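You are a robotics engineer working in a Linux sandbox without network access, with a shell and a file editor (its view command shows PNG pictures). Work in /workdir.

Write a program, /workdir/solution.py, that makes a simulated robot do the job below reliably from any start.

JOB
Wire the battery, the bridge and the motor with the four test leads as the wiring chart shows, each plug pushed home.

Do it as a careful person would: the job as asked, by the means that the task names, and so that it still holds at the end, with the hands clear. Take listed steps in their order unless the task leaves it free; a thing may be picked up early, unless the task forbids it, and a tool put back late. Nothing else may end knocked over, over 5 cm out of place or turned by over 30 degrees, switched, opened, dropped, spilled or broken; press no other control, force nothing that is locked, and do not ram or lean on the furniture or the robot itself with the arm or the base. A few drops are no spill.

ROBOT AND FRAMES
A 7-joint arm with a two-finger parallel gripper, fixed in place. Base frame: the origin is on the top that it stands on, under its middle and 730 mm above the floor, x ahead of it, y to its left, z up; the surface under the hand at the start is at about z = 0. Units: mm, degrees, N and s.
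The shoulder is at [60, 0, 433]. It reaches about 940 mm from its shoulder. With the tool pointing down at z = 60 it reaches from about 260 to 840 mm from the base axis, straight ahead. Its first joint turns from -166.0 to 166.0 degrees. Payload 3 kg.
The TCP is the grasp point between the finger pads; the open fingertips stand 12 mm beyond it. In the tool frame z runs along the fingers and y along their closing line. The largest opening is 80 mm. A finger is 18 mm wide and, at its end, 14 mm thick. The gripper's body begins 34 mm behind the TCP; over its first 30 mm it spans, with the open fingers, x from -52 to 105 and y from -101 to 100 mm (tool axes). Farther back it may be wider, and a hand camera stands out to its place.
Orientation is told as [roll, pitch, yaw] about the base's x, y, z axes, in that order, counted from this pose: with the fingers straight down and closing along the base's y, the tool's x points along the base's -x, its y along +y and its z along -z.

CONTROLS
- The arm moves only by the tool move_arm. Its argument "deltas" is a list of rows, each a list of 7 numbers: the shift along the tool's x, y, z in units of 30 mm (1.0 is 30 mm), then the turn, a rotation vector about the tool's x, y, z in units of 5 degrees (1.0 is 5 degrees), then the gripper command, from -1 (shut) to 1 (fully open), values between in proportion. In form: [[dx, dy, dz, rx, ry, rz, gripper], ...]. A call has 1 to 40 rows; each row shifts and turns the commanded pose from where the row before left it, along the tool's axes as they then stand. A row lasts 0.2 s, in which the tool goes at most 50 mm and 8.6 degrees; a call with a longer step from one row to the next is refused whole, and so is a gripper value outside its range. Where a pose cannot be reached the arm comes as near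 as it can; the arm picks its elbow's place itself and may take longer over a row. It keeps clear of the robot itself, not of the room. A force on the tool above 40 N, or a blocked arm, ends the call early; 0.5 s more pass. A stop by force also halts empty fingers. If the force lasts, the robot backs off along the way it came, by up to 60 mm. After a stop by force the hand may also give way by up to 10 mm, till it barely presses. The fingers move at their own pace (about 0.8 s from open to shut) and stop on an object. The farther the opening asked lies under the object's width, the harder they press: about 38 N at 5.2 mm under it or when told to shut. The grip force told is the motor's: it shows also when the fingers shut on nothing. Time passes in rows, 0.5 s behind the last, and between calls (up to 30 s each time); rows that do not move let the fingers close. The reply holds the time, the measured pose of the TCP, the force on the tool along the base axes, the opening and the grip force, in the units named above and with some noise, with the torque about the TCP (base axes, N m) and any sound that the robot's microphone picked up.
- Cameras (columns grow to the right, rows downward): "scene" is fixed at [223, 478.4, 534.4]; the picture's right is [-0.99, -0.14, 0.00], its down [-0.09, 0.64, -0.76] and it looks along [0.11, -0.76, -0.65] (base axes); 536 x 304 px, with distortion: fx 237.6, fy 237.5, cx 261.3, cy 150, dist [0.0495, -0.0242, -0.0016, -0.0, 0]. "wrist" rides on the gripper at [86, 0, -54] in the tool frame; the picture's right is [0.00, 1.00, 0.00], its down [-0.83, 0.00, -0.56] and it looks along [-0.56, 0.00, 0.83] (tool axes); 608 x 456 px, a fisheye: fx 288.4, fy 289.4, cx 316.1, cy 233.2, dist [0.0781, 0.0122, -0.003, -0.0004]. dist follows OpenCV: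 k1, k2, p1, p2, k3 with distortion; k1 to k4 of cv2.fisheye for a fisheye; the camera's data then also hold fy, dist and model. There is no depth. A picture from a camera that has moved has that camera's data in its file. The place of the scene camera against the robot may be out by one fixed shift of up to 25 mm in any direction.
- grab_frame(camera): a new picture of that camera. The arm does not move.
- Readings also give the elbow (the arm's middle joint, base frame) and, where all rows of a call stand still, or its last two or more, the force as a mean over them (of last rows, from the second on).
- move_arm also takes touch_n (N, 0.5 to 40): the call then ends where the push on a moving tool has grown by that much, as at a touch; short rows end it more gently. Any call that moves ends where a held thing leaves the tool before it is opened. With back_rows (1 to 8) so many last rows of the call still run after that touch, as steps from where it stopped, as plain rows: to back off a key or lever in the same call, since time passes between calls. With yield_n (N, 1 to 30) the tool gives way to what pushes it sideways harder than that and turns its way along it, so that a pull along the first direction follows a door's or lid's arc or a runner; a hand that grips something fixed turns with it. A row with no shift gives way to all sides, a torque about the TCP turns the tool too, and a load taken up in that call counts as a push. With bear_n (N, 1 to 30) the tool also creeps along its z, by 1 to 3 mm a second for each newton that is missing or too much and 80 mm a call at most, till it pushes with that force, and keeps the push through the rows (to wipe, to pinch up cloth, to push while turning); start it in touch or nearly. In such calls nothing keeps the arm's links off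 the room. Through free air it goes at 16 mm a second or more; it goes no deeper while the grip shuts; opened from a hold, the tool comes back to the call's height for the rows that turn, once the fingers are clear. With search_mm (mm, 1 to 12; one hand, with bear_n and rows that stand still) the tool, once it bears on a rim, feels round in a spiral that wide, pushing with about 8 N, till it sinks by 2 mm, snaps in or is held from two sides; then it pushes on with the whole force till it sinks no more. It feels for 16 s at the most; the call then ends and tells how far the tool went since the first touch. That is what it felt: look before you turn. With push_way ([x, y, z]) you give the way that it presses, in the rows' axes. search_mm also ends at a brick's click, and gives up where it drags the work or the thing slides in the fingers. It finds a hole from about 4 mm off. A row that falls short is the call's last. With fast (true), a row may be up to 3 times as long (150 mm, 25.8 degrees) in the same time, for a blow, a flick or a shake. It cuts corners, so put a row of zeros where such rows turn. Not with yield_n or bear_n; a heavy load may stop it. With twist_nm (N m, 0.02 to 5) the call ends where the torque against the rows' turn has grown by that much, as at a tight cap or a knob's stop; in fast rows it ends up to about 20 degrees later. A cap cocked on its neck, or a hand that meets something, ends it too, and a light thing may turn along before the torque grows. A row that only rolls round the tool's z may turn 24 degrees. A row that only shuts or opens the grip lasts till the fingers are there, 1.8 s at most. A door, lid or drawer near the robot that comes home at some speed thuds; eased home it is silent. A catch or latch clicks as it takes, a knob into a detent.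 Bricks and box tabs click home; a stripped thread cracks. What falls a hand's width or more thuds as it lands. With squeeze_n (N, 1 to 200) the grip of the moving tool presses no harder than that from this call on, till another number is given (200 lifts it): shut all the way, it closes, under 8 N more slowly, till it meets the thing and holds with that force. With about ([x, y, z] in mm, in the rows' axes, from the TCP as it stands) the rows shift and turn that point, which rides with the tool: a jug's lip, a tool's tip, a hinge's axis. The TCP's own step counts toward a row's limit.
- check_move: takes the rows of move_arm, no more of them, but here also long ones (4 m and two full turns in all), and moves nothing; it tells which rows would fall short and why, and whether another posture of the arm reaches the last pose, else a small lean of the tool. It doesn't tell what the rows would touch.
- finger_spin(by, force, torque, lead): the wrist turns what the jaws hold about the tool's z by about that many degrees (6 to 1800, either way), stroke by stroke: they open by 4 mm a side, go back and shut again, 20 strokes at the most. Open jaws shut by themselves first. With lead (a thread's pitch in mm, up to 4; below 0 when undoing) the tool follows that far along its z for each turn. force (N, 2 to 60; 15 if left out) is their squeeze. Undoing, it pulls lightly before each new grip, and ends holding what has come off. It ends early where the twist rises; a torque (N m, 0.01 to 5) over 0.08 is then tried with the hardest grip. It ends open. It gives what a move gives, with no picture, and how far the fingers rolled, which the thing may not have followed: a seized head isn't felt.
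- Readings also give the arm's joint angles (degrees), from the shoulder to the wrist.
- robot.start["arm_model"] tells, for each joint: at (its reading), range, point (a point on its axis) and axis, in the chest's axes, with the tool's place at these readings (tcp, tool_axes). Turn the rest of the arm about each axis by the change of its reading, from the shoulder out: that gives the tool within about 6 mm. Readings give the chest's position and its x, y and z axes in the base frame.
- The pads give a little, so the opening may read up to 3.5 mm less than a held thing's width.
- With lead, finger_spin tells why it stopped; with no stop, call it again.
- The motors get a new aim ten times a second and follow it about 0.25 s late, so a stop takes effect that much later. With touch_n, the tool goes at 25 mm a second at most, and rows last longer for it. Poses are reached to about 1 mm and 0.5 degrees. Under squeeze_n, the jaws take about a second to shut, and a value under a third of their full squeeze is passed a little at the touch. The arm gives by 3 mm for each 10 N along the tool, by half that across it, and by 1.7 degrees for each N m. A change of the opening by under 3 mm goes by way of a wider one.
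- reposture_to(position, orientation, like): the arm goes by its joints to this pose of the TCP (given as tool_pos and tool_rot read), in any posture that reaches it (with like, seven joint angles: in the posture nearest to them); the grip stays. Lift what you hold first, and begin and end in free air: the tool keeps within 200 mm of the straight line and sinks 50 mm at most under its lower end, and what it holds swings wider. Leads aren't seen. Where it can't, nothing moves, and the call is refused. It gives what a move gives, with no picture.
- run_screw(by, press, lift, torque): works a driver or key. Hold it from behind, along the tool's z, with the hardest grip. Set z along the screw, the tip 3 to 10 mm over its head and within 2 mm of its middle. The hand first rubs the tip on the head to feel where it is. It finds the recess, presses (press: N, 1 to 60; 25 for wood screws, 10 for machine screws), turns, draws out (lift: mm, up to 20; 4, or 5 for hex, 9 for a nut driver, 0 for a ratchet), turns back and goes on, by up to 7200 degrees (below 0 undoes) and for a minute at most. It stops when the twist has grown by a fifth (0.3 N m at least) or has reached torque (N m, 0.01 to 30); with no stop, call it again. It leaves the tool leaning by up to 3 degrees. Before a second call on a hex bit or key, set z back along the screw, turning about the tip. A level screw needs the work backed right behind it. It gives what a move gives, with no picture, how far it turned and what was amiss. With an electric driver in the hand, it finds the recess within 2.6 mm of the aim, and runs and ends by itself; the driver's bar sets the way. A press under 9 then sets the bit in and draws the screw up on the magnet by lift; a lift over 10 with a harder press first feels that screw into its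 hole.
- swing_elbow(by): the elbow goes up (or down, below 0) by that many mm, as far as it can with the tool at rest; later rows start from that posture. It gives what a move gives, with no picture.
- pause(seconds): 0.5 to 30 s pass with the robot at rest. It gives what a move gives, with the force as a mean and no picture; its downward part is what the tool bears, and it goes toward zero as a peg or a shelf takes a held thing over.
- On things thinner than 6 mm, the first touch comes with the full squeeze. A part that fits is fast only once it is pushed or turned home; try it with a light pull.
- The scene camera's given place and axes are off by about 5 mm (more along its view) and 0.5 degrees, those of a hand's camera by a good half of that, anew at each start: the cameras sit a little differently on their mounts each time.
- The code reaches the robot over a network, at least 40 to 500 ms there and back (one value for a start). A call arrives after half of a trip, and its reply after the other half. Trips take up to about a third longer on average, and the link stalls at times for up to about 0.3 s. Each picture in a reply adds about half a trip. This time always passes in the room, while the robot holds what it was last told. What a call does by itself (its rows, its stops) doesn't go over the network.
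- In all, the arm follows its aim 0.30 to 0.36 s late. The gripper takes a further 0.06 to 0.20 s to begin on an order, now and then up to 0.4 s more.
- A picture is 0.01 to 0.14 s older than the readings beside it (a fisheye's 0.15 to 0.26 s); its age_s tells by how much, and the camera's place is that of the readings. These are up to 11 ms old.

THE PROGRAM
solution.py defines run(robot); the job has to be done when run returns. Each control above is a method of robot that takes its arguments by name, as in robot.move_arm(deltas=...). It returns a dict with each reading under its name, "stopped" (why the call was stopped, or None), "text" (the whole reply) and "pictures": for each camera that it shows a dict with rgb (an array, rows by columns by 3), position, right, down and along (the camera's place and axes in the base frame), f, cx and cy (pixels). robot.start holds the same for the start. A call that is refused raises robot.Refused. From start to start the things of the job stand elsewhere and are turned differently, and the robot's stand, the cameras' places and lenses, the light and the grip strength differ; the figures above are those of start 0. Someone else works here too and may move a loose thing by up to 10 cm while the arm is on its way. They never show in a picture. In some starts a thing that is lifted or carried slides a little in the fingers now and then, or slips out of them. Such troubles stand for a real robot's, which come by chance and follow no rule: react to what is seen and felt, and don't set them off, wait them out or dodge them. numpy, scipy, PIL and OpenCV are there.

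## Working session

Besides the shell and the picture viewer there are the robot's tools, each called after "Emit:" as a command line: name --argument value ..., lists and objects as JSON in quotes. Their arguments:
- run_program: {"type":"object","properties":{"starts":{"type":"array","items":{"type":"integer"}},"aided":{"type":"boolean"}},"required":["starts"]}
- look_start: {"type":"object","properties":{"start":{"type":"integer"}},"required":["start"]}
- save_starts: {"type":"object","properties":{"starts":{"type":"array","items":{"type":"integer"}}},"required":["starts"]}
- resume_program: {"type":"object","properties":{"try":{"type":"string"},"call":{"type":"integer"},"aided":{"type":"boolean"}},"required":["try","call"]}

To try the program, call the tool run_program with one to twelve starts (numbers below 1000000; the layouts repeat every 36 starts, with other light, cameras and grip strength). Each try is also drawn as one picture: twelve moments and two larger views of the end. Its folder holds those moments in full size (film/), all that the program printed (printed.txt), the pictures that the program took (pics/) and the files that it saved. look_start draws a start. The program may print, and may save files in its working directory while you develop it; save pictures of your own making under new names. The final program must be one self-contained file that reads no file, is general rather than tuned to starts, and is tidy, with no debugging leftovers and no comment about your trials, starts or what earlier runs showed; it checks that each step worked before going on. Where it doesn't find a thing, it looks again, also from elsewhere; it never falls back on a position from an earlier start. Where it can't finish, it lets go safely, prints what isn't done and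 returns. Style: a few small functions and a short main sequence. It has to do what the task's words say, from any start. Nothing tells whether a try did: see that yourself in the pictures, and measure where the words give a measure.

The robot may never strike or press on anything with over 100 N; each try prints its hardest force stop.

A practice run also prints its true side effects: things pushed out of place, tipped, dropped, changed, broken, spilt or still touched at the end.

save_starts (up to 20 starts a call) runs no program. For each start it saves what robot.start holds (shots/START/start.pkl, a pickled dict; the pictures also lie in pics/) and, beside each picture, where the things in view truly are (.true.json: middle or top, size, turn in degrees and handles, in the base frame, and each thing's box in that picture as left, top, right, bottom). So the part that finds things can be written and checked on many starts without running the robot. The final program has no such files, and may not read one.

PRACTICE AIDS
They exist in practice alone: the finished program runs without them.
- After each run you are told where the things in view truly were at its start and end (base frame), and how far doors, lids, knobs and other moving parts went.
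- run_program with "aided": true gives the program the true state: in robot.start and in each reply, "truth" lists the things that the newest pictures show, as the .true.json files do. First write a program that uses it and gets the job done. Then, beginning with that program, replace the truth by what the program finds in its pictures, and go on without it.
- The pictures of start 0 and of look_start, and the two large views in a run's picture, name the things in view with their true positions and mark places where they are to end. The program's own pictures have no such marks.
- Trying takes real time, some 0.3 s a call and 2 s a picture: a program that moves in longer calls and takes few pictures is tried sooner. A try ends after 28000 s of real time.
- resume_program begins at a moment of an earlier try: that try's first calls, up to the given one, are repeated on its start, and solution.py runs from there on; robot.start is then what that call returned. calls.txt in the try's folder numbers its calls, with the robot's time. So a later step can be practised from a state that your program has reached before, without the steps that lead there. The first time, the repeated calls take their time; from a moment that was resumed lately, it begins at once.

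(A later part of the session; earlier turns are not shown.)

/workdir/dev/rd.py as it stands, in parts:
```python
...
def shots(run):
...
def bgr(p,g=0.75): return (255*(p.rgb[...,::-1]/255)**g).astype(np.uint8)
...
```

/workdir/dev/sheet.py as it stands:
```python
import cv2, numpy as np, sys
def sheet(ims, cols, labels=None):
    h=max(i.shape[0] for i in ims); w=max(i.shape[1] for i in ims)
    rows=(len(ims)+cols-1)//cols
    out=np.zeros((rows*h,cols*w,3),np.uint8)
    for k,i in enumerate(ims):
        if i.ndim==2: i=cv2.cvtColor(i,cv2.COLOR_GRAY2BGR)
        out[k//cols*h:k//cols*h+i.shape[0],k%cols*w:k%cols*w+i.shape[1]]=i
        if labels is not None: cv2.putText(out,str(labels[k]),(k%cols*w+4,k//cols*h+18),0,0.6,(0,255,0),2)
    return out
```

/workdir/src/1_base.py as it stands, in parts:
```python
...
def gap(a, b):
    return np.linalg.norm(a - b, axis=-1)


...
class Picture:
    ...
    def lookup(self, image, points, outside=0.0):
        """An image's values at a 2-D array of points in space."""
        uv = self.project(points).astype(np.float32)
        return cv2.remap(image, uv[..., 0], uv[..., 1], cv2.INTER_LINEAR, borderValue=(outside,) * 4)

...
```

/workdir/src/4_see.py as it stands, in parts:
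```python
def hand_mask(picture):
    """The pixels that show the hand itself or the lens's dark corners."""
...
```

View /workdir/dev/a.png

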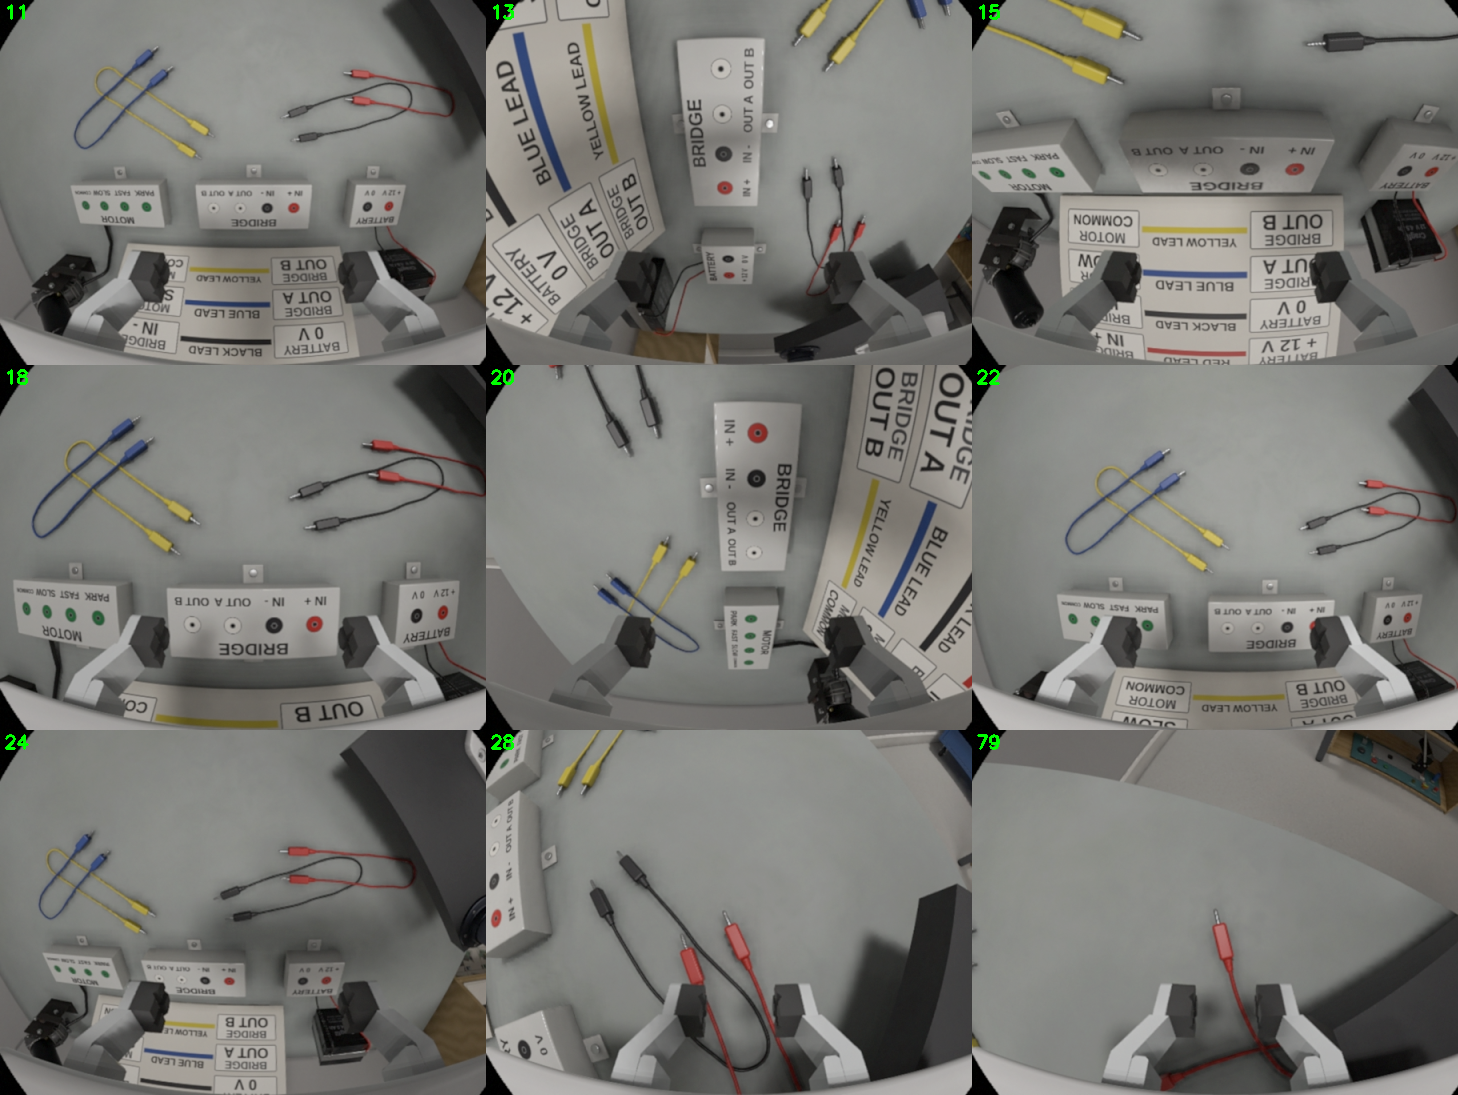

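```bash
cd /workdir/dev; cat > pl.py <<'E'
from rd import *
T=[];lab=[]
for run in sys.argv[1:]:
    P=shots(run); k=[p for p in P if 'sockets' in p.k][0].k; o,F=k['origin'],k['frame']
    x,y=np.meshgrid(np.arange(-300,300,1.5),np.arange(300,-300,-1.5)); pts=(np.stack([x,y,0*x+100],-1)-o)@F
    best=sorted([p for p in P[5:] if p.position[2]>300],key=lambda p:-((p.lookup(hand_mask(p).astype(np.float32),pts,1)<.5)&(((pts-p.position)@p.axes[2])/gap(pts,p.position)>.4)).mean())[0]
    im=best.lookup(bgr(best,.5),pts).copy(); im[((pts-best.position)@best.axes[2])/gap(pts,best.position)<.37]=0
    for v in range(-200,201,100):
        c=int((v+300)/1.5); im[c,::3]=(0,255,0); im[::3,c]=(0,255,0)
    T.append(im); lab.append(run[9:]+'/'+str(best.i))
cv2.imwrite('a.png',sheet(T,4,lab))
E
python pl.py 020_start{7,17,35,26,5,14,25,33} 017_start34 015_start{28,4,21}
```

```text
(no output)
```

View /workdir/dev/a.png

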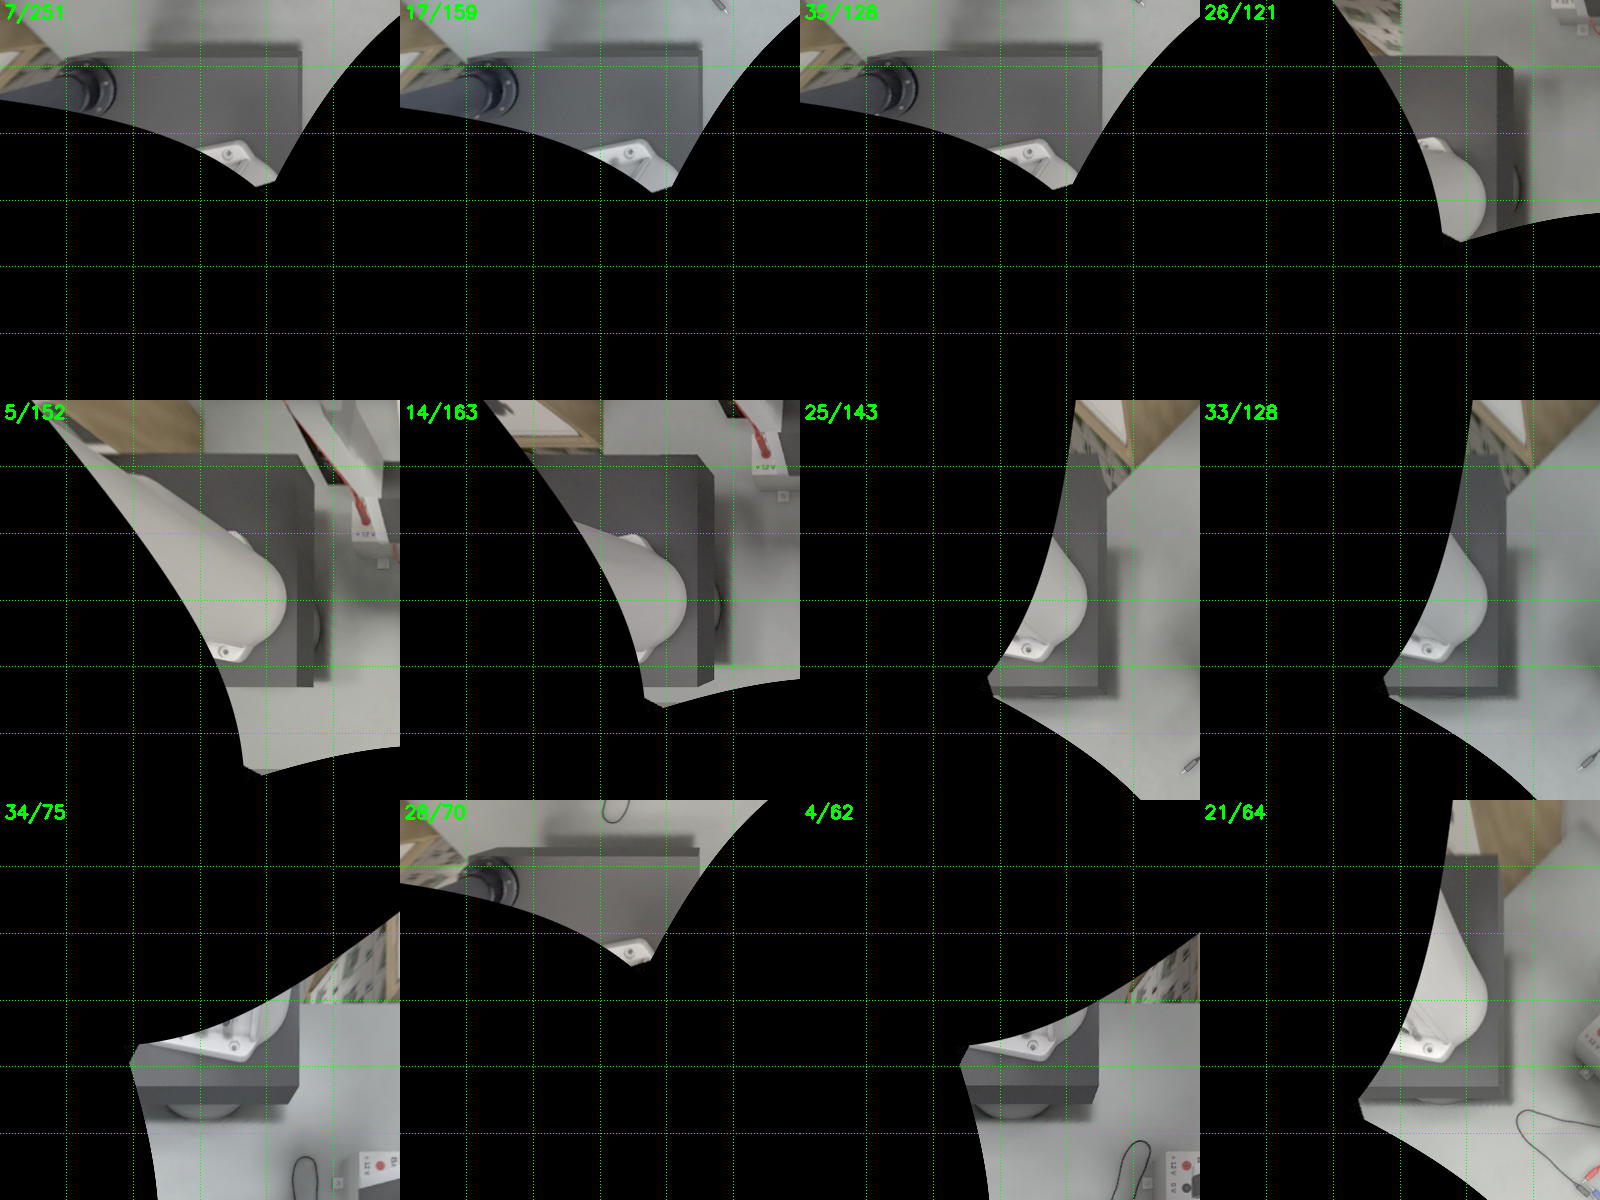

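```bash
cd /workdir; wc -l src/*.py; cat src/1_base.py src/2_row.py src/3_bench.py
```

```text
  250 src/1_base.py
  135 src/2_row.py
   50 src/3_bench.py
  137 src/4_see.py
  108 src/5_plan.py
  297 src/6_act.py
   17 src/stub.py
  994 total
"""Wire the battery, the bridge and the motor with the four test leads.

The hand camera finds the row of sockets and is calibrated on it. From then on poses are in the bench's frame:
x runs along the row from the battery's +12 V, y points to the chart. A lying plug is gripped with the hand
leaning 45 degrees one way; with the hand leaning 45 degrees the other way its pin points down.
"""
from collections import Counter, namedtuple
from contextlib import suppress
from functools import lru_cache
from itertools import product

import cv2
import numpy as np
from scipy import ndimage
from scipy.optimize import least_squares
from scipy.spatial.transform import Rotation as Rot

SOCKETS = ["+12 V", "0 V", "IN+", "IN-", "OUT A", "OUT B", "PARK", "FAST", "SLOW", "COMMON"]
# The chart's connections, in the order in which they are made.
WIRING = {"IN+": "red", "+12 V": "red", "IN-": "black", "0 V": "black",
          "OUT A": "blue", "SLOW": "blue", "OUT B": "yellow", "COMMON": "yellow"}
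COLOURS = ["red", "black", "blue", "yellow"]
PITCH, TOP = 42.0, 40.0
UP, DOWN = np.array([0.0, 0.0, 1.0]), np.diag([-1.0, 1.0, -1.0])
LENS, SIGHT = np.array([86.0, 0.0, -54.0]), np.array([-0.56, 0.0, 0.83])
# Joint angles that bring an arm which reaches round the back of the robot's mast over its top.
OVER_THE_MAST = [[35, -45, 70, 100, 42, 95, 100], [46, -43, 62, 95, 42, 55, 100], [66, -49, 48, 90, 38, 45, 95],
                 [85, -55, 35, 85, 35, 40, 90], [80, -40, -10, 65, 5, 45, 20], [70, -28, -15, 95, 0, 58, 10], [60, -15, -20, 125, 0, 70, 0]]
# Manners of gripping a lying plug: flip, skew and lean of the hand, and its shift along and across the plug.
LEANING = [(0, skew, 45, abs(skew) / 7 - 6, aside) for skew in (0, -12, 12, -24, 24) for aside in (0, -3, 3)]
UPRIGHT = list(product((0, 180), (0, -25, 25), (0, -20, 20, 40), (0, -8, 8), (0, -3, 3)))
# The middle of a plug in the leaning grip, in the tool's axes.
HELD = np.array([-1.4, 0.0, 12.7])
# Aims for a plug that may sit askew in the fingers: tilt of the hand, and its shift backward and sideways.
POKES = [(-2, 0, 0), (-5, 1.2, 0), (2, 0, 0), (-5, 4.2, 0), (0, 0, 0), (-4.5, 0, 0), (-5, 2.7, 0), (7, 0, 0),
         (-2, 0, 2.5), (-2, 0, -2.5), (-5, 7, 0), (12, 0, 0)]

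Plug = namedtuple("Plug", "colour centre axis score")


class Trouble(Exception):
    """A step did not work."""


def turn(axes, angles):
    return Rot.from_euler(axes, angles, degrees=True).as_matrix()


def facing(heading, lean=0.0):
    """Tool axes: the camera's side points along heading, and a positive lean raises it."""
    return turn("z", heading + 180) @ DOWN @ turn("y", lean)


def way(heading):
    return np.array([np.cos(np.radians(heading)), np.sin(np.radians(heading)), 0.0])


def heading_of(v):
    return np.degrees(np.arctan2(v[1], v[0]))


def gap(a, b):
    return np.linalg.norm(a - b, axis=-1)


@lru_cache
def hand_blocks(opening):
    """Points on the fingers, the palm, the cameras and the wrist, block by block, in the tool's axes."""
    y = opening / 2
    fingers = [(-9, 9, s * (y + inner), s * (y + outer), z0, z1) for s in (-1, 1)
               for inner, outer, z0, z1 in ((0, 14, -4, 12), (0, 22, -16, -4), (5, 34, -34, -16))]
    blocks = []
    for block in fingers + [(-24, 24, -101, 101, -100, -34), (-52, -30, -17, 17, -79, -44), (75, 105, -14, 14, -75, -49),
                            (-48, 48, -48, 48, -200, -100), (-110, 110, -60, 60, -330, -200), (-60, 60, -110, 110, -330, -200)]:
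        ends = np.reshape(block, (3, 2))
        grid = np.stack(np.meshgrid(*[np.linspace(a, b, 2 + int(abs(b - a) / (8 - ends[2, 1] / 8))) for a, b in ends]), -1)
        blocks.append(grid[(grid[..., None] == ends).any((-1, -2))])
    return blocks


class Arm:
    """The arm's kinematics, in the base frame."""

    def __init__(self, start):
        model, chest = start["arm_model"], np.array(start["chest axes"]).T
        self.zero, (self.low, self.high) = np.array(model["at"]), np.array(model["range"]).T
        self.points = np.array(model["point"]) @ chest.T + start["chest position"]
        self.axes = np.array(model["axis"]) @ chest.T
        self.tcp = chest @ model["tcp"] + start["chest position"]
        self.tool = chest @ np.array(model["tool_axes"]).T

    def forward(self, q):
        R, t, points, axes = np.eye(3)[None], np.zeros((1, 3)), [], []
        for j in range(7):
            points.append(np.broadcast_to(R @ self.points[j] + t, (len(q), 3)))
            R = R @ Rot.from_rotvec(np.outer(q[:, j] - self.zero[j], self.axes[j]), degrees=True).as_matrix()
            axes.append(R @ self.axes[j])
            t = points[j] - R @ self.points[j]
        return R @ self.tcp + t, R @ self.tool, np.stack(points, 1), np.stack(axes, 1)

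    def solve(self, p, R, q):
        for _ in range(20):
            tcp, tool, points, axes = self.forward(q)
            miss = np.c_[(p - tcp) / 300, Rot.from_matrix(R @ tool.transpose(0, 2, 1)).as_rotvec()]
            J = np.concatenate([np.cross(axes, tcp[:, None] - points) / 300, axes], 2)
            dq = (J @ np.linalg.solve(J.transpose(0, 2, 1) @ J + 1e-3 * np.eye(6), miss[..., None]))[..., 0]
            dq /= np.maximum(1, np.abs(dq).max(1, keepdims=True) / 0.5)
            q = np.clip(q + np.degrees(dq), self.low + 2, self.high - 2)
        return q, np.linalg.norm(miss, axis=1) < 0.003

    def posture(self, p, R):
        """The most relaxed joint angles for a pose, and their strain."""
        bearing = heading_of(p - self.points[0])
        seeds = [[bearing - q3, 30, q3, 120, q5, 30, q7] for q3, q5, q7 in product((-40, -20, 0, 20, 40), (-70, 0, 70), (-160, -50, 60))]
        q, good = self.solve(p, R, np.array(seeds))
        tight = np.clip(1 - np.minimum(q - self.low, self.high - q) / 30, 0, 1)
        strain = (q[:, 2] / 45) ** 2 + (q[:, 4] / 120) ** 2 + 3 * (tight ** 2).sum(1) + 50 * (q[:, 1] < -40) + ((62 - q[:, 3]).clip(0) / 11) ** 2
        strain[~good] = np.inf
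        return q[strain.argmin()], strain.min()

    def route(self, q0, q1, splits=3):
        """Joint angles on the way to q1 that keep the tool near the straight line."""
        q = np.linspace(q0, q1, 9)
        tcp, tool, _, _ = self.forward(q)
        line = np.linspace(tcp[0], tcp[-1], 9)
        if splits == 0 or (gap(tcp, line).max() < 35 and np.abs(q1 - q0)[:6].max() < 70):
            return [q1]
        middle = self.solve(line[4], tool[4], q[4:5])[0][0]
        return self.route(q0, middle, splits - 1) + self.route(middle, q1, splits - 1)


class Hand:
    """The gripper and its camera, with poses in a frame of choice."""

    def __init__(self, robot):
        self.robot, self.arm = robot, Arm(robot.start)
        self.origin, self.frame = np.zeros(3), np.eye(3)
        self.opening, self.mount, self.heard = 80.0, np.zeros(6), ""
        self.reframe(self.origin, 0, robot.start)

    def reframe(self, origin, heading, reply=None):
        self.origin, self.frame = origin * [1, 1, 0], turn("z", heading)
        self.read(reply or self.reply)
        self.aim = self.p, self.R

    def read(self, reply):
        self.reply, self.q, self.width = reply, np.array(reply["joint angles"]), reply["width"]
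        self.p, self.R = (reply["tool_pos"] - self.origin) @ self.frame, self.frame.T @ turn("xyz", reply["tool_rot"]) @ DOWN
        self.heard += reply.get("heard", "")
        return reply

    def posture(self, p, R):
        return self.arm.posture(self.frame @ p + self.origin, self.frame @ R)

    def send(self, rows, **options):
        """Run rows; tell whether they ran to their end."""
        stopped = self.read(self.robot.move_arm(deltas=np.array(rows).tolist(), **options))["stopped"]
        if stopped or gap(self.p, self.aim[0]) > 3:
            self.aim = self.p, self.R
            return False
        return True

    def move(self, p, R=None, step=15.0, **options):
        """Go in a straight line; tell whether the hand arrived."""
        p0, R0 = self.aim
        spin = Rot.from_matrix(np.eye(3) if R is None else R0.T @ R).as_rotvec(degrees=True)
        n = int(np.ceil(max(gap(p, p0) / step, np.linalg.norm(spin) / 6, 1)))
        poses = [(p0 + (p - p0) * k / n, R0 @ Rot.from_rotvec(spin * k / n, degrees=True).as_matrix()) for k in range(n + 1)]
        rows = [[*(axes.T @ (p - p0) / n / 30), *(spin / n / 5), self.opening / 40 - 1] for _, axes in poses[:-1]]
        for k in range(0, n, 40):
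            self.aim = poses[min(k + 40, n)]
            if not self.send(rows[k:k + 40], **options):
                return False
        return True

    def follow(self, points, **options):
        """Go through points that lie close together, without turning."""
        steps = np.diff([self.aim[0], *points], axis=0) @ self.aim[1] / 30
        self.aim = points[-1], self.aim[1]
        return self.send([[*step, 0, 0, 0, self.opening / 40 - 1] for step in steps], **options)

    def grip(self, opening):
        self.opening = opening
        self.send([[0, 0, 0, 0, 0, 0, opening / 40 - 1]] * 2)

    def swing(self, route, pose=None):
        """Go through free air by these joint angles, and end at this exact pose of the base frame."""
        tcps, tools, _, _ = self.arm.forward(route)
        tcps[-1], tools[-1] = pose or (tcps[-1], tools[-1])
        for like, tcp, tool in zip(route, tcps, tools):
            angles = Rot.from_matrix(tool @ DOWN).as_euler("xyz", degrees=True)
            try:
                if self.read(self.robot.reposture_to(position=tcp.tolist(), orientation=angles.tolist(), like=like.tolist()))["stopped"]:
                    break
            except self.robot.Refused:
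                continue
        self.aim = self.p, self.R

    def travel(self, p, R):
        """Go through free air to a pose, in a relaxed posture."""
        q, strain = self.posture(p, R)
        if strain < np.inf:
            self.swing(np.array(self.arm.route(self.q, q)), (self.frame @ p + self.origin, self.frame @ R))
        if gap(self.p, p) > 3 or np.abs(self.R - R).max() > 0.05:
            raise Trouble("the arm did not get to its place")
        self.aim = p, R

    def look(self):
        data = dict(self.robot.grab_frame(camera="wrist")["pictures"]["wrist"])
        data["position"] = data["position"] - self.origin
        data.update({key: data[key] @ self.frame for key in ("position", "right", "down", "along")})
        return Picture(data, self.R, self.mount, self.p, self.width)

    def look_from(self, lens, heading, lean):
        R = facing(heading, lean)
        self.travel(lens - R @ LENS, R)
        return self.look()


class Picture:
    def __init__(self, data, tool=np.eye(3), mount=np.zeros(6), tcp=None, opening=None):
        self.data, self.tool, self.tcp, self.opening = data, tool, tcp, opening
        self.rgb = data["rgb"].astype(np.float32)
        self.remount(mount)

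    def remount(self, mount):
        data = self.data
        self.position = data["position"] + self.tool @ mount[:3]
        self.axes = Rot.from_rotvec(mount[3:], degrees=True).as_matrix() @ np.array([data["right"], data["down"], data["along"]])
        return self

    def project(self, points):
        data, v = self.data, (points - self.position) @ self.axes.T
        k, r = data["dist"], np.hypot(v[..., 0], v[..., 1]) + 1e-9
        t = np.minimum(np.arctan2(r, v[..., 2]), 1.2)
        if data["model"] == "fisheye":
            bent = t * np.polyval([k[3], k[2], k[1], k[0], 1], t * t)
        else:
            bent = np.tan(t) * np.polyval([k[1], k[0], 1], np.minimum(np.tan(t) ** 2, 2))
        return v[..., :2] * (bent / r)[..., None] * [data["f"], data["fy"]] + [data["cx"], data["cy"]]

    def lookup(self, image, points, outside=0.0):
        """An image's values at a 2-D array of points in space."""
        uv = self.project(points).astype(np.float32)
        return cv2.remap(image, uv[..., 0], uv[..., 1], cv2.INTER_LINEAR, borderValue=(outside,) * 4)

    def sample(self, points):
        return np.log(self.lookup(self.rgb, points) + 12)


def patch(centre, half, step):
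    x, y = np.meshgrid(*[np.arange(-half, half + step / 2, step)] * 2, indexing="ij")
    return centre + np.stack([x, y, 0 * x], -1)


def peaks(score, points, least, most=40):
    at = np.argwhere((score == ndimage.maximum_filter(score, 7)) & (score > least))
    return points[tuple(at[np.argsort(-score[tuple(at.T)])][:most].T)]


def find_motor(picture, base=np.zeros(3), step=2.5):
    """Score, middle and heading of the best row of four green sockets."""
    points = patch(base + TOP * UP, 1000, step)
    view = picture.sample(points)
    r, g, b = np.moveaxis(cv2.GaussianBlur(view, (0, 0), 4 / step) - cv2.GaussianBlur(view, (0, 0), 12 / step), -1, 0)
    green = np.minimum(np.minimum(g - r, 2 * (g - b)), -r)
    ways = np.array([way(h) * scale for h in np.arange(0, 360, 1.5) for scale in (0.94, 1, 1.06)])
    best = (0.0, None, None)
    for first in peaks(green, points, 0.03):
        row = first + ways[:, None] * np.arange(7)[:, None] * PITCH / 2
        v = ndimage.map_coordinates(green, np.moveaxis((row - points[0, 0])[..., :2] / step, -1, 0), order=1)
        score = v[:, ::2].min(1) - v[:, 1::2].max(1).clip(0)
        k = score.argmax()
        if score[k] > best[0]:
            best = (score[k], row[k, 3], heading_of(ways[k] * np.sign(np.cross(ways[k], first - base)[2])))
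    return best


def find_sockets(picture, motor, heading, step=1.5):
    """Rough places of the ten sockets, from the battery's +12 V to the motor's COMMON."""
    along = way(heading)
    points = patch(motor - 300 * along, 400, step)
    view = picture.sample(points)
    r, g, b = np.moveaxis(cv2.GaussianBlur(view, (0, 0), 4 / step) - cv2.GaussianBlur(view, (0, 0), 12 / step), -1, 0)
    dark = -(r + g + b) / 3 - 2 * np.abs(r - g)
    pairs = []
    for red in peaks(np.minimum(r - g, -b), points, 0.04):
        x, y, _ = turn("z", -heading) @ (red - motor)
        v = ndimage.map_coordinates(dark, ((red + np.outer([0.5, 1, 1.5], along * PITCH) - points[0, 0])[:, :2] / step).T, order=1)
        if abs(y) < 30 and x < -150 and v[1] - max(v[0], v[2], 0) > 0.03:
            pairs.append((x, red))
    if len(pairs) != 2:
        raise Trouble("the battery's and the bridge's sockets were not found")
    (_, battery), (_, bridge) = sorted(pairs, key=lambda pair: pair[0])
    return np.array([first + along * PITCH * k for first, n in ((battery, 2), (bridge, 4), (motor - 1.5 * PITCH * along, 4)) for k in range(n)])


def spot_socket(picture, guess, white, reach, step=0.4):
    """The pixel of a socket's middle: its coloured collar, or the dark hole of a white one."""
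    points = patch(guess, reach + 13, step)
    grey = picture.sample(points).mean(-1)
    radius, soft = (2.2, 1.2) if white else (8.5, 1.2)
    offsets = patch(np.zeros(3), 12, step)
    r = np.linalg.norm(offsets, axis=-1) + 1e-9
    edge = (r - radius) * np.exp(-((r - radius) / soft) ** 2 / 2) / np.maximum(r, 1)
    sector = (np.arctan2(offsets[..., 1], offsets[..., 0]) // (np.pi / 3)).astype(int)
    parts = []
    for k in range(-3, 3):
        outer, inner = (edge * (sector == k)).clip(0), (-edge * (sector == k)).clip(0)
        parts.append(cv2.filter2D(grey, -1, (outer / outer.sum() - inner / inner.sum()).astype(np.float32)))
    score = np.where(np.abs(points - guess).max(-1) <= reach, np.mean(parts, 0), 0)
    i, j = np.unravel_index(score.argmax(), score.shape)
    if np.min(parts, 0)[i, j] < max(0.03, 0.45 * score[i, j]) or score[i - 1:i + 2, j - 1:j + 2].min() == 0:
        return None
    shift = [(a - c) / (2 * (a - 2 * b + c)) for a, b, c in (score[i - 1:i + 2, j], score[i, j - 1:j + 2])]
    return picture.project(points[i, j] + step * np.array([*shift, 0]))


def calibrate(pictures, sockets):
    """Fit the sockets' places and the hand camera's mounting to all pictures at once."""
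    x = np.r_[np.zeros(6), sockets[:, :2].ravel(), TOP, TOP]
    white = np.isin(np.arange(10), (4, 5))

    def places(x):
        return np.c_[x[6:26].reshape(10, 2), np.where(white, x[27], x[26])]

    def misses(x):
        fitted = np.array([picture.remount(x[:6]).project(places(x)) for picture in pictures])
        gaps = np.linalg.norm(np.diff(places(x)[:, :2], axis=0), axis=1)[[0, 2, 3, 4, 6, 7, 8]]
        return np.r_[np.concatenate([(fitted[n, k] - uv) / 0.3 for n, k, uv in seen]), x[:3] / 4, x[3:6] / 0.4, (gaps - PITCH) / 0.2, (x[26:] - TOP) / 5]

    for reach in (12, 3):
        seen = [(n, k, spot_socket(picture.remount(x[:6]), place, white[k], reach))
                for n, picture in enumerate(pictures) for k, place in enumerate(places(x))
                if np.linalg.norm(place - picture.position) < (330 if white[k] else 420)]
        seen = [sight for sight in seen if sight[2] is not None]
        fit = least_squares(misses, x, loss="cauchy", f_scale=2)
        x = fit.x
    if len(seen) < 20 or np.median(np.abs(fit.fun)) > 2:
        raise Trouble("the sockets were not seen clearly")
    return x[:6], places(x)


def glimpse_motor(hand, pictures):
    """Find the motor's sockets in these pictures, or else by looking around."""
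    score, motor, heading = max([(0, None, None)] + [find_motor(Picture(data)) for data in pictures], key=lambda found: found[0])
    hand.reframe(np.zeros(3), 0)
    hand.move(hand.p * [1, 1, 0] + 380 * UP, step=25)
    if hand.reply["elbow"][0] < -100:
        hand.swing(np.array(OVER_THE_MAST))
    bearing = heading_of(hand.p)
    for swing in (0, -35, -70, 35, -105):
        with suppress(Trouble):
            if score <= 0.1:
                hand.travel(330 * way(bearing + swing) + 400 * UP, facing(bearing + swing + 180, -15))
                score, motor, heading = find_motor(hand.look())
    if score <= 0.1:
        raise Trouble("the motor's sockets were not found")
    return motor, heading


def measure_bench(hand, shift):
    """Measure the sockets, calibrate the hand camera on them and take the bench's frame."""
    pictures = []
    for x, y, heading, lean, distance in ((-240, -60, -90, 15, 350), (-300, -40, 0, 0, 260), (-240, 0, -90, -20, 230),
                                          (-240, -100, -90, 34, 230), (-180, -40, 180, 0, 260)):
        pictures.append(hand.look_from([x + shift, y, TOP] - facing(heading, lean) @ SIGHT * distance, heading, lean))
    _, motor, heading = find_motor(pictures[0], base=-hand.origin @ hand.frame)
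    if motor is None:
        raise Trouble("the motor's sockets were not found again")
    hand.mount, sockets = calibrate(pictures, find_sockets(pictures[0], motor, heading))
    sockets = sockets @ hand.frame.T + hand.origin
    hand.reframe(sockets[0], heading_of(sockets[-1] - sockets[0]))
    return Bench((sockets - hand.origin) @ hand.frame, -hand.origin @ hand.frame)


def find_bench(hand):
    """The bench, looked for from other places if need be; None if it is not found."""
    for pictures, shift in ((hand.robot.start["pictures"].values(), 0), ([], 30), ([], -30)):
        with suppress(Trouble):
            hand.reframe(*glimpse_motor(hand, pictures))
            return measure_bench(hand, shift)
    return None


class Bench:
    """What stands and lies on the bench."""

    def __init__(self, sockets, base):
        self.sockets, self.base = dict(zip(SOCKETS, sockets)), base
        self.boxes = [(sockets[first, 0] - 26, sockets[last, 0] + 26) for first, last in ((0, 1), (2, 5), (6, 9))]
        self.seated, self.heights, self.checked = {}, {}, set()
        self.plugs, self.views, self.tried = [], [], []
        self.failures, self.unrest, self.dice = Counter(), 0, np.random.default_rng(0)

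    def anchor(self, colour):
        """The socket that already holds a plug of this colour, if any."""
        return next((name for name in self.seated if WIRING[name] == colour), None)

    def note_failure(self, socket):
        self.failures[socket] += 1
        self.unrest = min(self.failures[socket], 2)

    def whim(self):
        """A random cost, so that what has failed is not tried in just the same way again."""
        return self.unrest * self.dice.random()

    def height(self, points):
        """How high the fixed things and the seated plugs reach under these points, with a margin."""
        x, y = points[..., 0], points[..., 1]
        height = np.maximum((y > 55) * (2 * (y - 55) + TOP), (np.hypot(x - self.base[0], y - self.base[1]) < 125) * 300)
        for left, right in self.boxes:
            height = np.maximum(height, ((x > left - 3) & (x < right + 3) & (np.abs(y) < 41)) * (TOP + 1))
            height = np.maximum(height, ((np.abs(x - (left + right) / 2) < 12) & (np.abs(y) < 60)) * 6)
        for name in self.seated:
            height = np.maximum(height, (np.hypot(x - self.sockets[name][0], y) < 13) * 84)
        return height

    def is_clear(self, p, R, opening, wanted=None):
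        """Whether the hand fits there without touching a fixed thing or another plug."""
        points = p + np.concatenate(hand_blocks(opening)) @ R.T
        low = points[points[:, 2] < 60]
        for plug in self.plugs:
            if wanted is None or gap(plug.centre, wanted.centre) > 10:
                nearest = plug.centre + np.outer(((low - plug.centre) @ plug.axis).clip(-12, 12), plug.axis)
                if ((gap(low[:, :2], nearest[:, :2]) < 7) & (low[:, 2] < nearest[:, 2] + 6)).any():
                    return False
        return (points[:, 2] > self.height(points)).all()

    def clutter(self, centre, heading, along, across, but=None):
        """The share of a rectangle's grid that the surveys show covered by leads, but for those of one colour."""
        points = centre + np.stack(np.meshgrid(along, across, [0.0]), -1)[:, :, 0] @ turn("z", heading).T
        return np.mean([np.max([view.lookup(view.tints[colour], points) for colour in COLOURS if colour != but], 0) for view in self.views])
```

```bash
cd /workdir; cat src/4_see.py src/5_plan.py
```

```text
def hand_mask(picture):
    """The pixels that show the hand itself or the lens's dark corners."""
    mask = (cv2.blur(picture.rgb.max(-1), (5, 5)) < 1).astype(np.uint8)
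    for block in hand_blocks(picture.opening)[:7]:
        uv = picture.project(picture.tcp + block @ picture.tool.T)
        if np.ptp(block[:, 1]) < 100:
            cv2.fillConvexPoly(mask, cv2.convexHull(uv.astype(np.int32)), 1)
        else:
            edge = uv[(block[:, 0] == block[:, 0].max()) & (block[:, 2] == block[:, 2].max())]
            cv2.fillPoly(mask, [np.r_[edge, [[2000, 2000], [-2000, 2000]]].astype(np.int32)], 1)
    return cv2.dilate(mask, np.ones((5, 5), np.uint8)) > 0


def tint(picture, distance):
    """Add to the picture how much each pixel looks like each lead's plastic, and where the hand hides the view."""
    def disc(width):
        return cv2.getStructuringElement(cv2.MORPH_ELLIPSE, (int(width * picture.data["f"] / distance) | 1,) * 2)

    log = np.log(picture.rgb + 12)
    r, g, b = np.moveaxis(cv2.GaussianBlur(log, (0, 0), 0.7) - np.median(log[20:280:4, 100:500:4], (0, 1)), -1, 0)
    dark = cv2.morphologyEx((r + g + b) / 3, cv2.MORPH_BLACKHAT, disc(28))
    red, blue, yellow = (r - g - 0.6 * np.abs(g - b)) / 0.5, (b - r) / 0.45, (g - b - 0.6 * np.abs(r - g)) / 0.45
    black = dark / 0.55 - 1.5 * np.maximum(np.maximum(red, blue), yellow).clip(0)
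    black = np.maximum(black, 0.8 * cv2.morphologyEx(black.clip(0, 1), cv2.MORPH_CLOSE, disc(11)) * (dark / 0.1).clip(0.5, 1))
    red, blue, yellow = (1.5 * value / cv2.dilate(value, disc(12)).clip(1) - 0.1 for value in (red, blue, yellow))
    picture.hidden = hand_mask(picture).astype(np.float32)
    picture.tints = {colour: (1.25 * value - 0.25).clip(0, 1).astype(np.float32) * (1 - picture.hidden)
                     for colour, value in zip(COLOURS, (red, black, blue, yellow))}
    return picture


def outline():
    """Places along and across a plug, and their weights: positive on its body and tail, negative around them."""
    s, t = (v.ravel() for v in np.meshgrid(np.arange(-31.0, 28, 2), np.arange(-12.0, 12.1, 1.5)))
    inside = np.maximum(np.minimum(6.5 - np.abs(t), 15.5 - np.abs(s)), np.where(s < 0, np.where(s > -25, 3.3, 2) - np.abs(t), -9))
    weight = np.tanh(inside / 1.5) * np.exp(-inside.clip(None, 0) ** 2 / 50)
    return np.array([s ** 0, s, s * s, t, s * t]), np.where(weight > 0, weight / weight.clip(0).sum(), -weight / weight.clip(None, 0).sum())


TERMS, WEIGHTS = outline()


def likeness(views, colour, centres, axes):
    """How well plugs with these middles and axes would explain the views; 1 is a perfect match."""
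    s, t = np.array([[-20, -20, 0, 0, 20, 20], [-8, 8, -8, 8, -8, 8]])
    blend = np.linalg.pinv(np.array([s ** 0, s, s * s, t, s * t])) @ TERMS
    scores = []
    for view in views:
        across = np.cross(axes, centres - view.position)
        across /= np.linalg.norm(across, axis=-1, keepdims=True)
        corners = view.project(centres[:, None] + s[:, None] * axes[:, None] + t[:, None] * across[:, None])
        u, v = (np.moveaxis(corners, -1, 0) @ blend).astype(np.float32)
        shown, hidden = (cv2.remap(image, u, v, cv2.INTER_LINEAR, borderValue=edge) for image, edge in ((view.tints[colour], 0), (view.hidden, 1)))
        scores.append(shown @ WEIGHTS + 0.6 * hidden @ WEIGHTS.clip(0))
    return np.mean(scores, 0)


def fit_plug(views, colour, centres, axes, spread):
    """Refine the best of these guesses; spread is how far to search along x, y, z and in the axis's x, y, z."""
    random = np.random.default_rng(0)
    for shrink in (1, 1, 0.6, 0.6, 0.35, 0.35, 0.2, 0.1, 0):
        axes = axes / np.linalg.norm(axes, axis=1, keepdims=True)
        score = likeness(views, colour, centres, axes)
        plug = Plug(colour, centres[score.argmax()], axes[score.argmax()], score.max())
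        steps = random.normal(size=(50, 6)) * (random.random((50, 6)) < 0.6) * spread * shrink
        steps[0] = 0
        centres, axes = np.maximum(plug.centre + steps[:, :3], [-np.inf, -np.inf, 6]), plug.axis + steps[:, 3:]
    return plug


def plug_at(views, colour, point):
    """The plug that best explains the views near this point; it is taken to lie flat unless they speak against it."""
    ways = np.array([way(heading) + rise * UP for heading in range(0, 360, 15) for rise in (0, -0.6, 0.6)] + [-UP + [0.1, 0, 0]])
    plug = fit_plug(views, colour, np.tile(point, (len(ways), 1)), ways, [3, 3, 3, 0.15, 0.15, 0.15])
    plug = max(plug, fit_plug(views, colour, plug.centre[None], -plug.axis[None], [2, 2, 1, 0.1, 0.1, 0.1]), key=lambda fit: fit.score)
    flat = fit_plug(views, colour, plug.centre[None] * [1, 1, 0] + 6 * UP, plug.axis[None] * [1, 1, 0], [1.5, 1.5, 0, 0.07, 0.07, 0])
    return flat if plug.centre[2] < 14 and flat.score > plug.score - 0.04 else plug


def find_plugs(bench, middle):
    """The loose plugs that both views show, each where the colours of both agree on a thick body."""
    grid = np.array([patch(np.array([middle, -170, z]), 330, 2)[:, 44:-45] for z in range(6, 67, 10)], np.float32)
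    sheet = grid.reshape(-1, *grid.shape[2:])
    hidden = [view.lookup(view.hidden, sheet, 1).reshape(grid.shape[:3]) for view in bench.views]
    tints = [view.lookup(np.dstack(list(view.tints.values())), sheet).reshape(*grid.shape[:3], 4) for view in bench.views]
    free = (grid[..., 2] > bench.height(grid[0]) - 20) & (gap(grid[0], bench.base) > 190)
    free &= (np.minimum(*hidden) < 0.5) & ((np.maximum(*hidden) < 0.5) | (grid[..., 2] < 10))
    plugs = []
    for k, colour in enumerate(COLOURS):
        thick = ndimage.gaussian_filter(np.minimum(tints[0][..., k] + hidden[0], tints[1][..., k] + hidden[1]), (0, 2, 2)) * free
        found = [plug_at(bench.views, colour, point) for point in peaks(thick, grid, 0.4, 8)]
        taken = [socket + rise * UP for socket in bench.sockets.values() for rise in (0, 15)]
        room = 2 - sum(WIRING[name] == colour for name in bench.seated)
        for plug in sorted(found, key=lambda fit: -fit.score):
            if plug.score > (0.55 if -390 < plug.centre[1] < -50 else 0.7) and room > 0 and gap(np.array(taken), plug.centre).min() > 11:
                plugs.append(plug)
                taken.append(plug.centre)
                room -= 1
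    return plugs


def survey(hand, bench, middle, front):
    """Look at the bench around this x from two sides, and by so much farther to the front."""
    near = max(middle - 90, bench.base[0] + 350)
    lenses = sorted([((near, -270 - front, 340), 8), ((near + 170, -140 - front, 340), 28)], key=lambda view: abs(view[0][0] - hand.p[0]))
    bench.views = [tint(hand.look_from(np.array(lens), -90, lean), 340) for lens, lean in lenses]
    bench.plugs = find_plugs(bench, middle)


def look_closely(hand, plug):
    """The plug's place as a picture from close by shows it."""
    picture = hand.look()
    centres = patch(plug.centre, 12, 2).reshape(-1, 3)
    seen = fit_plug([tint(picture, gap(picture.position, plug.centre))], plug.colour, centres, np.tile(plug.axis, (len(centres), 1)), [1, 1, 0, 0.08, 0.08, 0])
    say('close', np.round(seen.centre - plug.centre, 1), round(heading_of(seen.axis) - heading_of(plug.axis)), round(seen.score, 2))
    if seen.score < 0.55 or gap(seen.centre, plug.centre) > 6 or seen.axis @ plug.axis < 0.97:
        raise Trouble(f"the {plug.colour} plug is not where it was")
    return seen


def plug_height(picture, socket, colour, step=0.25):
    """How far the plug in this socket stands above its seat, by its shoulders in a level view; infinite if none is seen."""
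    across = np.cross(socket - picture.position, UP)
    z, t = np.meshgrid(np.arange(14, 56, step), np.arange(-14, 14.1, step), indexing="ij")
    points, body = socket + z[..., None] * UP + t[..., None] * across / np.linalg.norm(across), (np.abs(t) < 3.5) & (z < 26)
    if picture.lookup(tint(picture, gap(picture.position, socket)).tints[colour], points)[body].mean() < 0.5:
        return np.inf
    unlike = picture.sample(points)
    unlike -= np.median(unlike[body], 0)
    unlike = np.linalg.norm(unlike - 0.5 * unlike.mean(-1, keepdims=True), axis=-1).clip(0, 0.4) / 0.4
    z, t = np.meshgrid(np.arange(-6, 6.1, step), np.arange(-10, 10.1, step), indexing="ij")
    shoulders = ((np.abs(t) > 4.2) & (np.abs(t) < 5.6) & (np.abs(z) < 3)) * np.sign(z)
    flanks = (z < -1) * (1.0 * (np.abs(t) > 8.5) / 1.5 - (np.abs(t) < 5.5) / 5.5)
    score = cv2.matchTemplate(unlike, sum(share * part / part.clip(0).sum() for share, part in ((0.7, shoulders), (0.3, flanks))).astype(np.float32), cv2.TM_CCORR)
    row = score.max(1).argmax()
    say('hscore', round(float(score.max()), 2))
    return socket[2] - TOP + row * step - 9 if score.max() > 0.3 else np.inf


def grip_pose(plug, flip, skew, lean, along, aside):
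    """The pose and the opening for a grip on a lying plug; shutting the fingers takes out the skew."""
    heading = heading_of(plug.axis)
    R = facing(heading + flip + skew, lean)
    tips = 9 * abs(R[2, 0]) - 12 * R[2, 2]
    p = plug.centre + along * plug.axis + aside * way(heading + 90) - 3 * R[:, 2] * [1, 1, 0] + (tips - 4.3) * UP
    return p, R, 22 + 0.35 * abs(skew)


def hover(p, R):
    return p + 85 * UP - 45 * R[:, 2] * [1, 1, 0]


def strain_at(hand, p, R):
    """How awkward it is for the arm to come down to a pose; infinite if too awkward."""
    strain = hand.posture(p, R)[1]
    if strain < 3.5:
        strain = max(strain, hand.posture(hover(p, R), R)[1])
    return strain if strain < 3.5 else np.inf


def cheapest(bench, options, further_cost):
    """The best of some (cost, choice) pairs once their further costs are added. After failures, chance has a say."""
    best = (np.inf, None)
    for cost, choice in sorted(((cost + bench.whim(), choice) for cost, choice in options), key=lambda option: option[0]):
        if cost < best[0]:
            best = min(best, (cost + further_cost(choice), choice), key=lambda option: option[0])
    return best


def plan_grip(hand, bench, plug, manners, place=None):
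    """The cost and the manner of the best grip on a plug, which must also suit the place where it is to be laid."""
    def crowding(p, R, opening):
        tips, heading, along = (p + 4 * R[:, 2]) * [1, 1, 0] + (plug.centre[2] - 4) * UP, heading_of(R[:, 0]), np.arange(-10, 11, 2)
        under = bench.clutter(tips, heading, along, np.outer([-1, 1], np.arange(2, 15, 2) + opening / 2).ravel())
        between = bench.clutter(tips, heading, along, np.linspace(-1, 1, 13) * opening / 2, plug.colour)
        return 12 * under + 40 * max(0, between - 0.04)

    def further_cost(manner):
        grips = [grip_pose(plug, *manner)] + ([grip_pose(place, manner[0], 0, *manner[2:])] if place else [])
        return np.mean([strain_at(hand, p, R) for p, R, _ in grips]) if all(bench.is_clear(*grip, plug) for grip in grips) else np.inf

    doubt = 4 * (1 - plug.score) + 2.5 * sum(other.colour == plug.colour and gap(other.centre, plug.centre) < 10 for other in bench.tried)
    costs = [doubt + crowding(*grip_pose(plug, *manner)) + np.abs(manner) @ [0, 1 / 15, 1 / 25, 1 / 20, 1 / 6] for manner in manners]
    return cheapest(bench, zip(costs, manners), further_cost)


def free_place(hand, bench, plug, tail, lengths):
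    """A clear place near the plug where it would lie ready for the leaning grip, with its lead trailing toward tail."""
    def further_cost(place):
        p, R, opening = grip_pose(place, *LEANING[0])
        return strain_at(hand, p, R) if bench.is_clear(p, R, opening, plug) else np.inf

    options = []
    for length, heading in product(lengths, range(-180, 180, 8)):
        centre = tail * [1, 1, 0] + length * way(heading) + 6 * UP
        if -360 < centre[1] < -130 and gap(centre, bench.base) > 320:
            clutter = sum(bench.clutter(centre, heading, np.arange(-size - 8, size, 3), np.arange(-size, size, 3), plug.colour) for size in (38, 62))
            options.append((100 * clutter + gap(centre, plug.centre) / 100 + max(0, 210 + centre[1]) / 30, Plug(plug.colour, centre, way(heading), 1)))
    return cheapest(bench, options, further_cost)[1] or Plug(plug.colour, np.array([250.0, -220.0, 6.0]), way(-90), 1)


def plan_shift(hand, bench, plug):
    """The cost of laying a plug ready for the leaning grip, the manner of the grip from above, and the place."""
    anchor = bench.anchor(plug.colour)
    tail, lengths = (bench.sockets[anchor], range(200, 281, 20)) if anchor else (plug.centre - 130 * plug.axis, range(130, 271, 20))
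    place = free_place(hand, bench, plug, tail, lengths)
    cost, manner = plan_grip(hand, bench, plug, UPRIGHT, place)
    return cost + gap(plug.centre, place.centre) / 100, manner, place


def plan_pinch(hand, bench, colour):
    """The pose for pinching a lead's cable where it lies by itself, as near to a plug as may be."""
    def further_cost(pose):
        return strain_at(hand, *pose) if bench.is_clear(*pose, 14) else np.inf

    grid = patch(np.array([260, -250, 2]), 320, 1)[:, 80:-120]
    own = np.min([view.lookup(view.tints[colour], grid) for view in bench.views], 0)
    anything = np.max([view.lookup(image, grid) for view in bench.views for image in view.tints.values()], 0)
    thickest = peaks(cv2.GaussianBlur(own, (0, 0), 6) * (gap(grid, bench.base) > 190), grid, -1, 1)
    options = []
    for heading in range(0, 180, 15):
        s, t, _ = np.abs(np.moveaxis(patch(np.zeros(3), 26, 1) @ turn("z", heading), -1, 0))
        strand, flanks = (((s < 12) & part) / ((s < 12) & part).sum() for part in (t < 1.5, (t > 5) & (t < 22)))
        along, beside = cv2.filter2D(own, -1, strand), cv2.filter2D(anything, -1, flanks)
        for point in peaks((along - 5 * beside) * (along > 0.4), grid, 0.01):
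            at = tuple((point - grid[0, 0])[:2].astype(int))
            cost = 10 * (1 - along[at]) + 50 * beside[at] + gap(point, thickest[0]) / 25
            options += [(cost, (point + 11 * UP, facing(heading + flip))) for flip in (0, 180)]
    cost, pose = cheapest(bench, options, further_cost)
    if cost == np.inf:
        raise Trouble(f"the {colour} lead was not found")
    return pose


def plan_seat(hand, bench, socket, held, liked=-90):
    """The hand's pose when the held plug is home; held is the middle of its body in the tool's axes."""
    def pose(heading):
        R = facing(heading, -45)
        return bench.sockets[socket] + 15 * UP - R @ held, R

    def further_cost(heading):
        p, R = pose(heading)
        return strain_at(hand, p, R) if bench.is_clear(p - 4 * UP, R, 22) else np.inf

    return pose(cheapest(bench, [(abs(heading - liked) / 20, heading) for heading in range(-130, -39, 10)], further_cost)[1] or -90)
```

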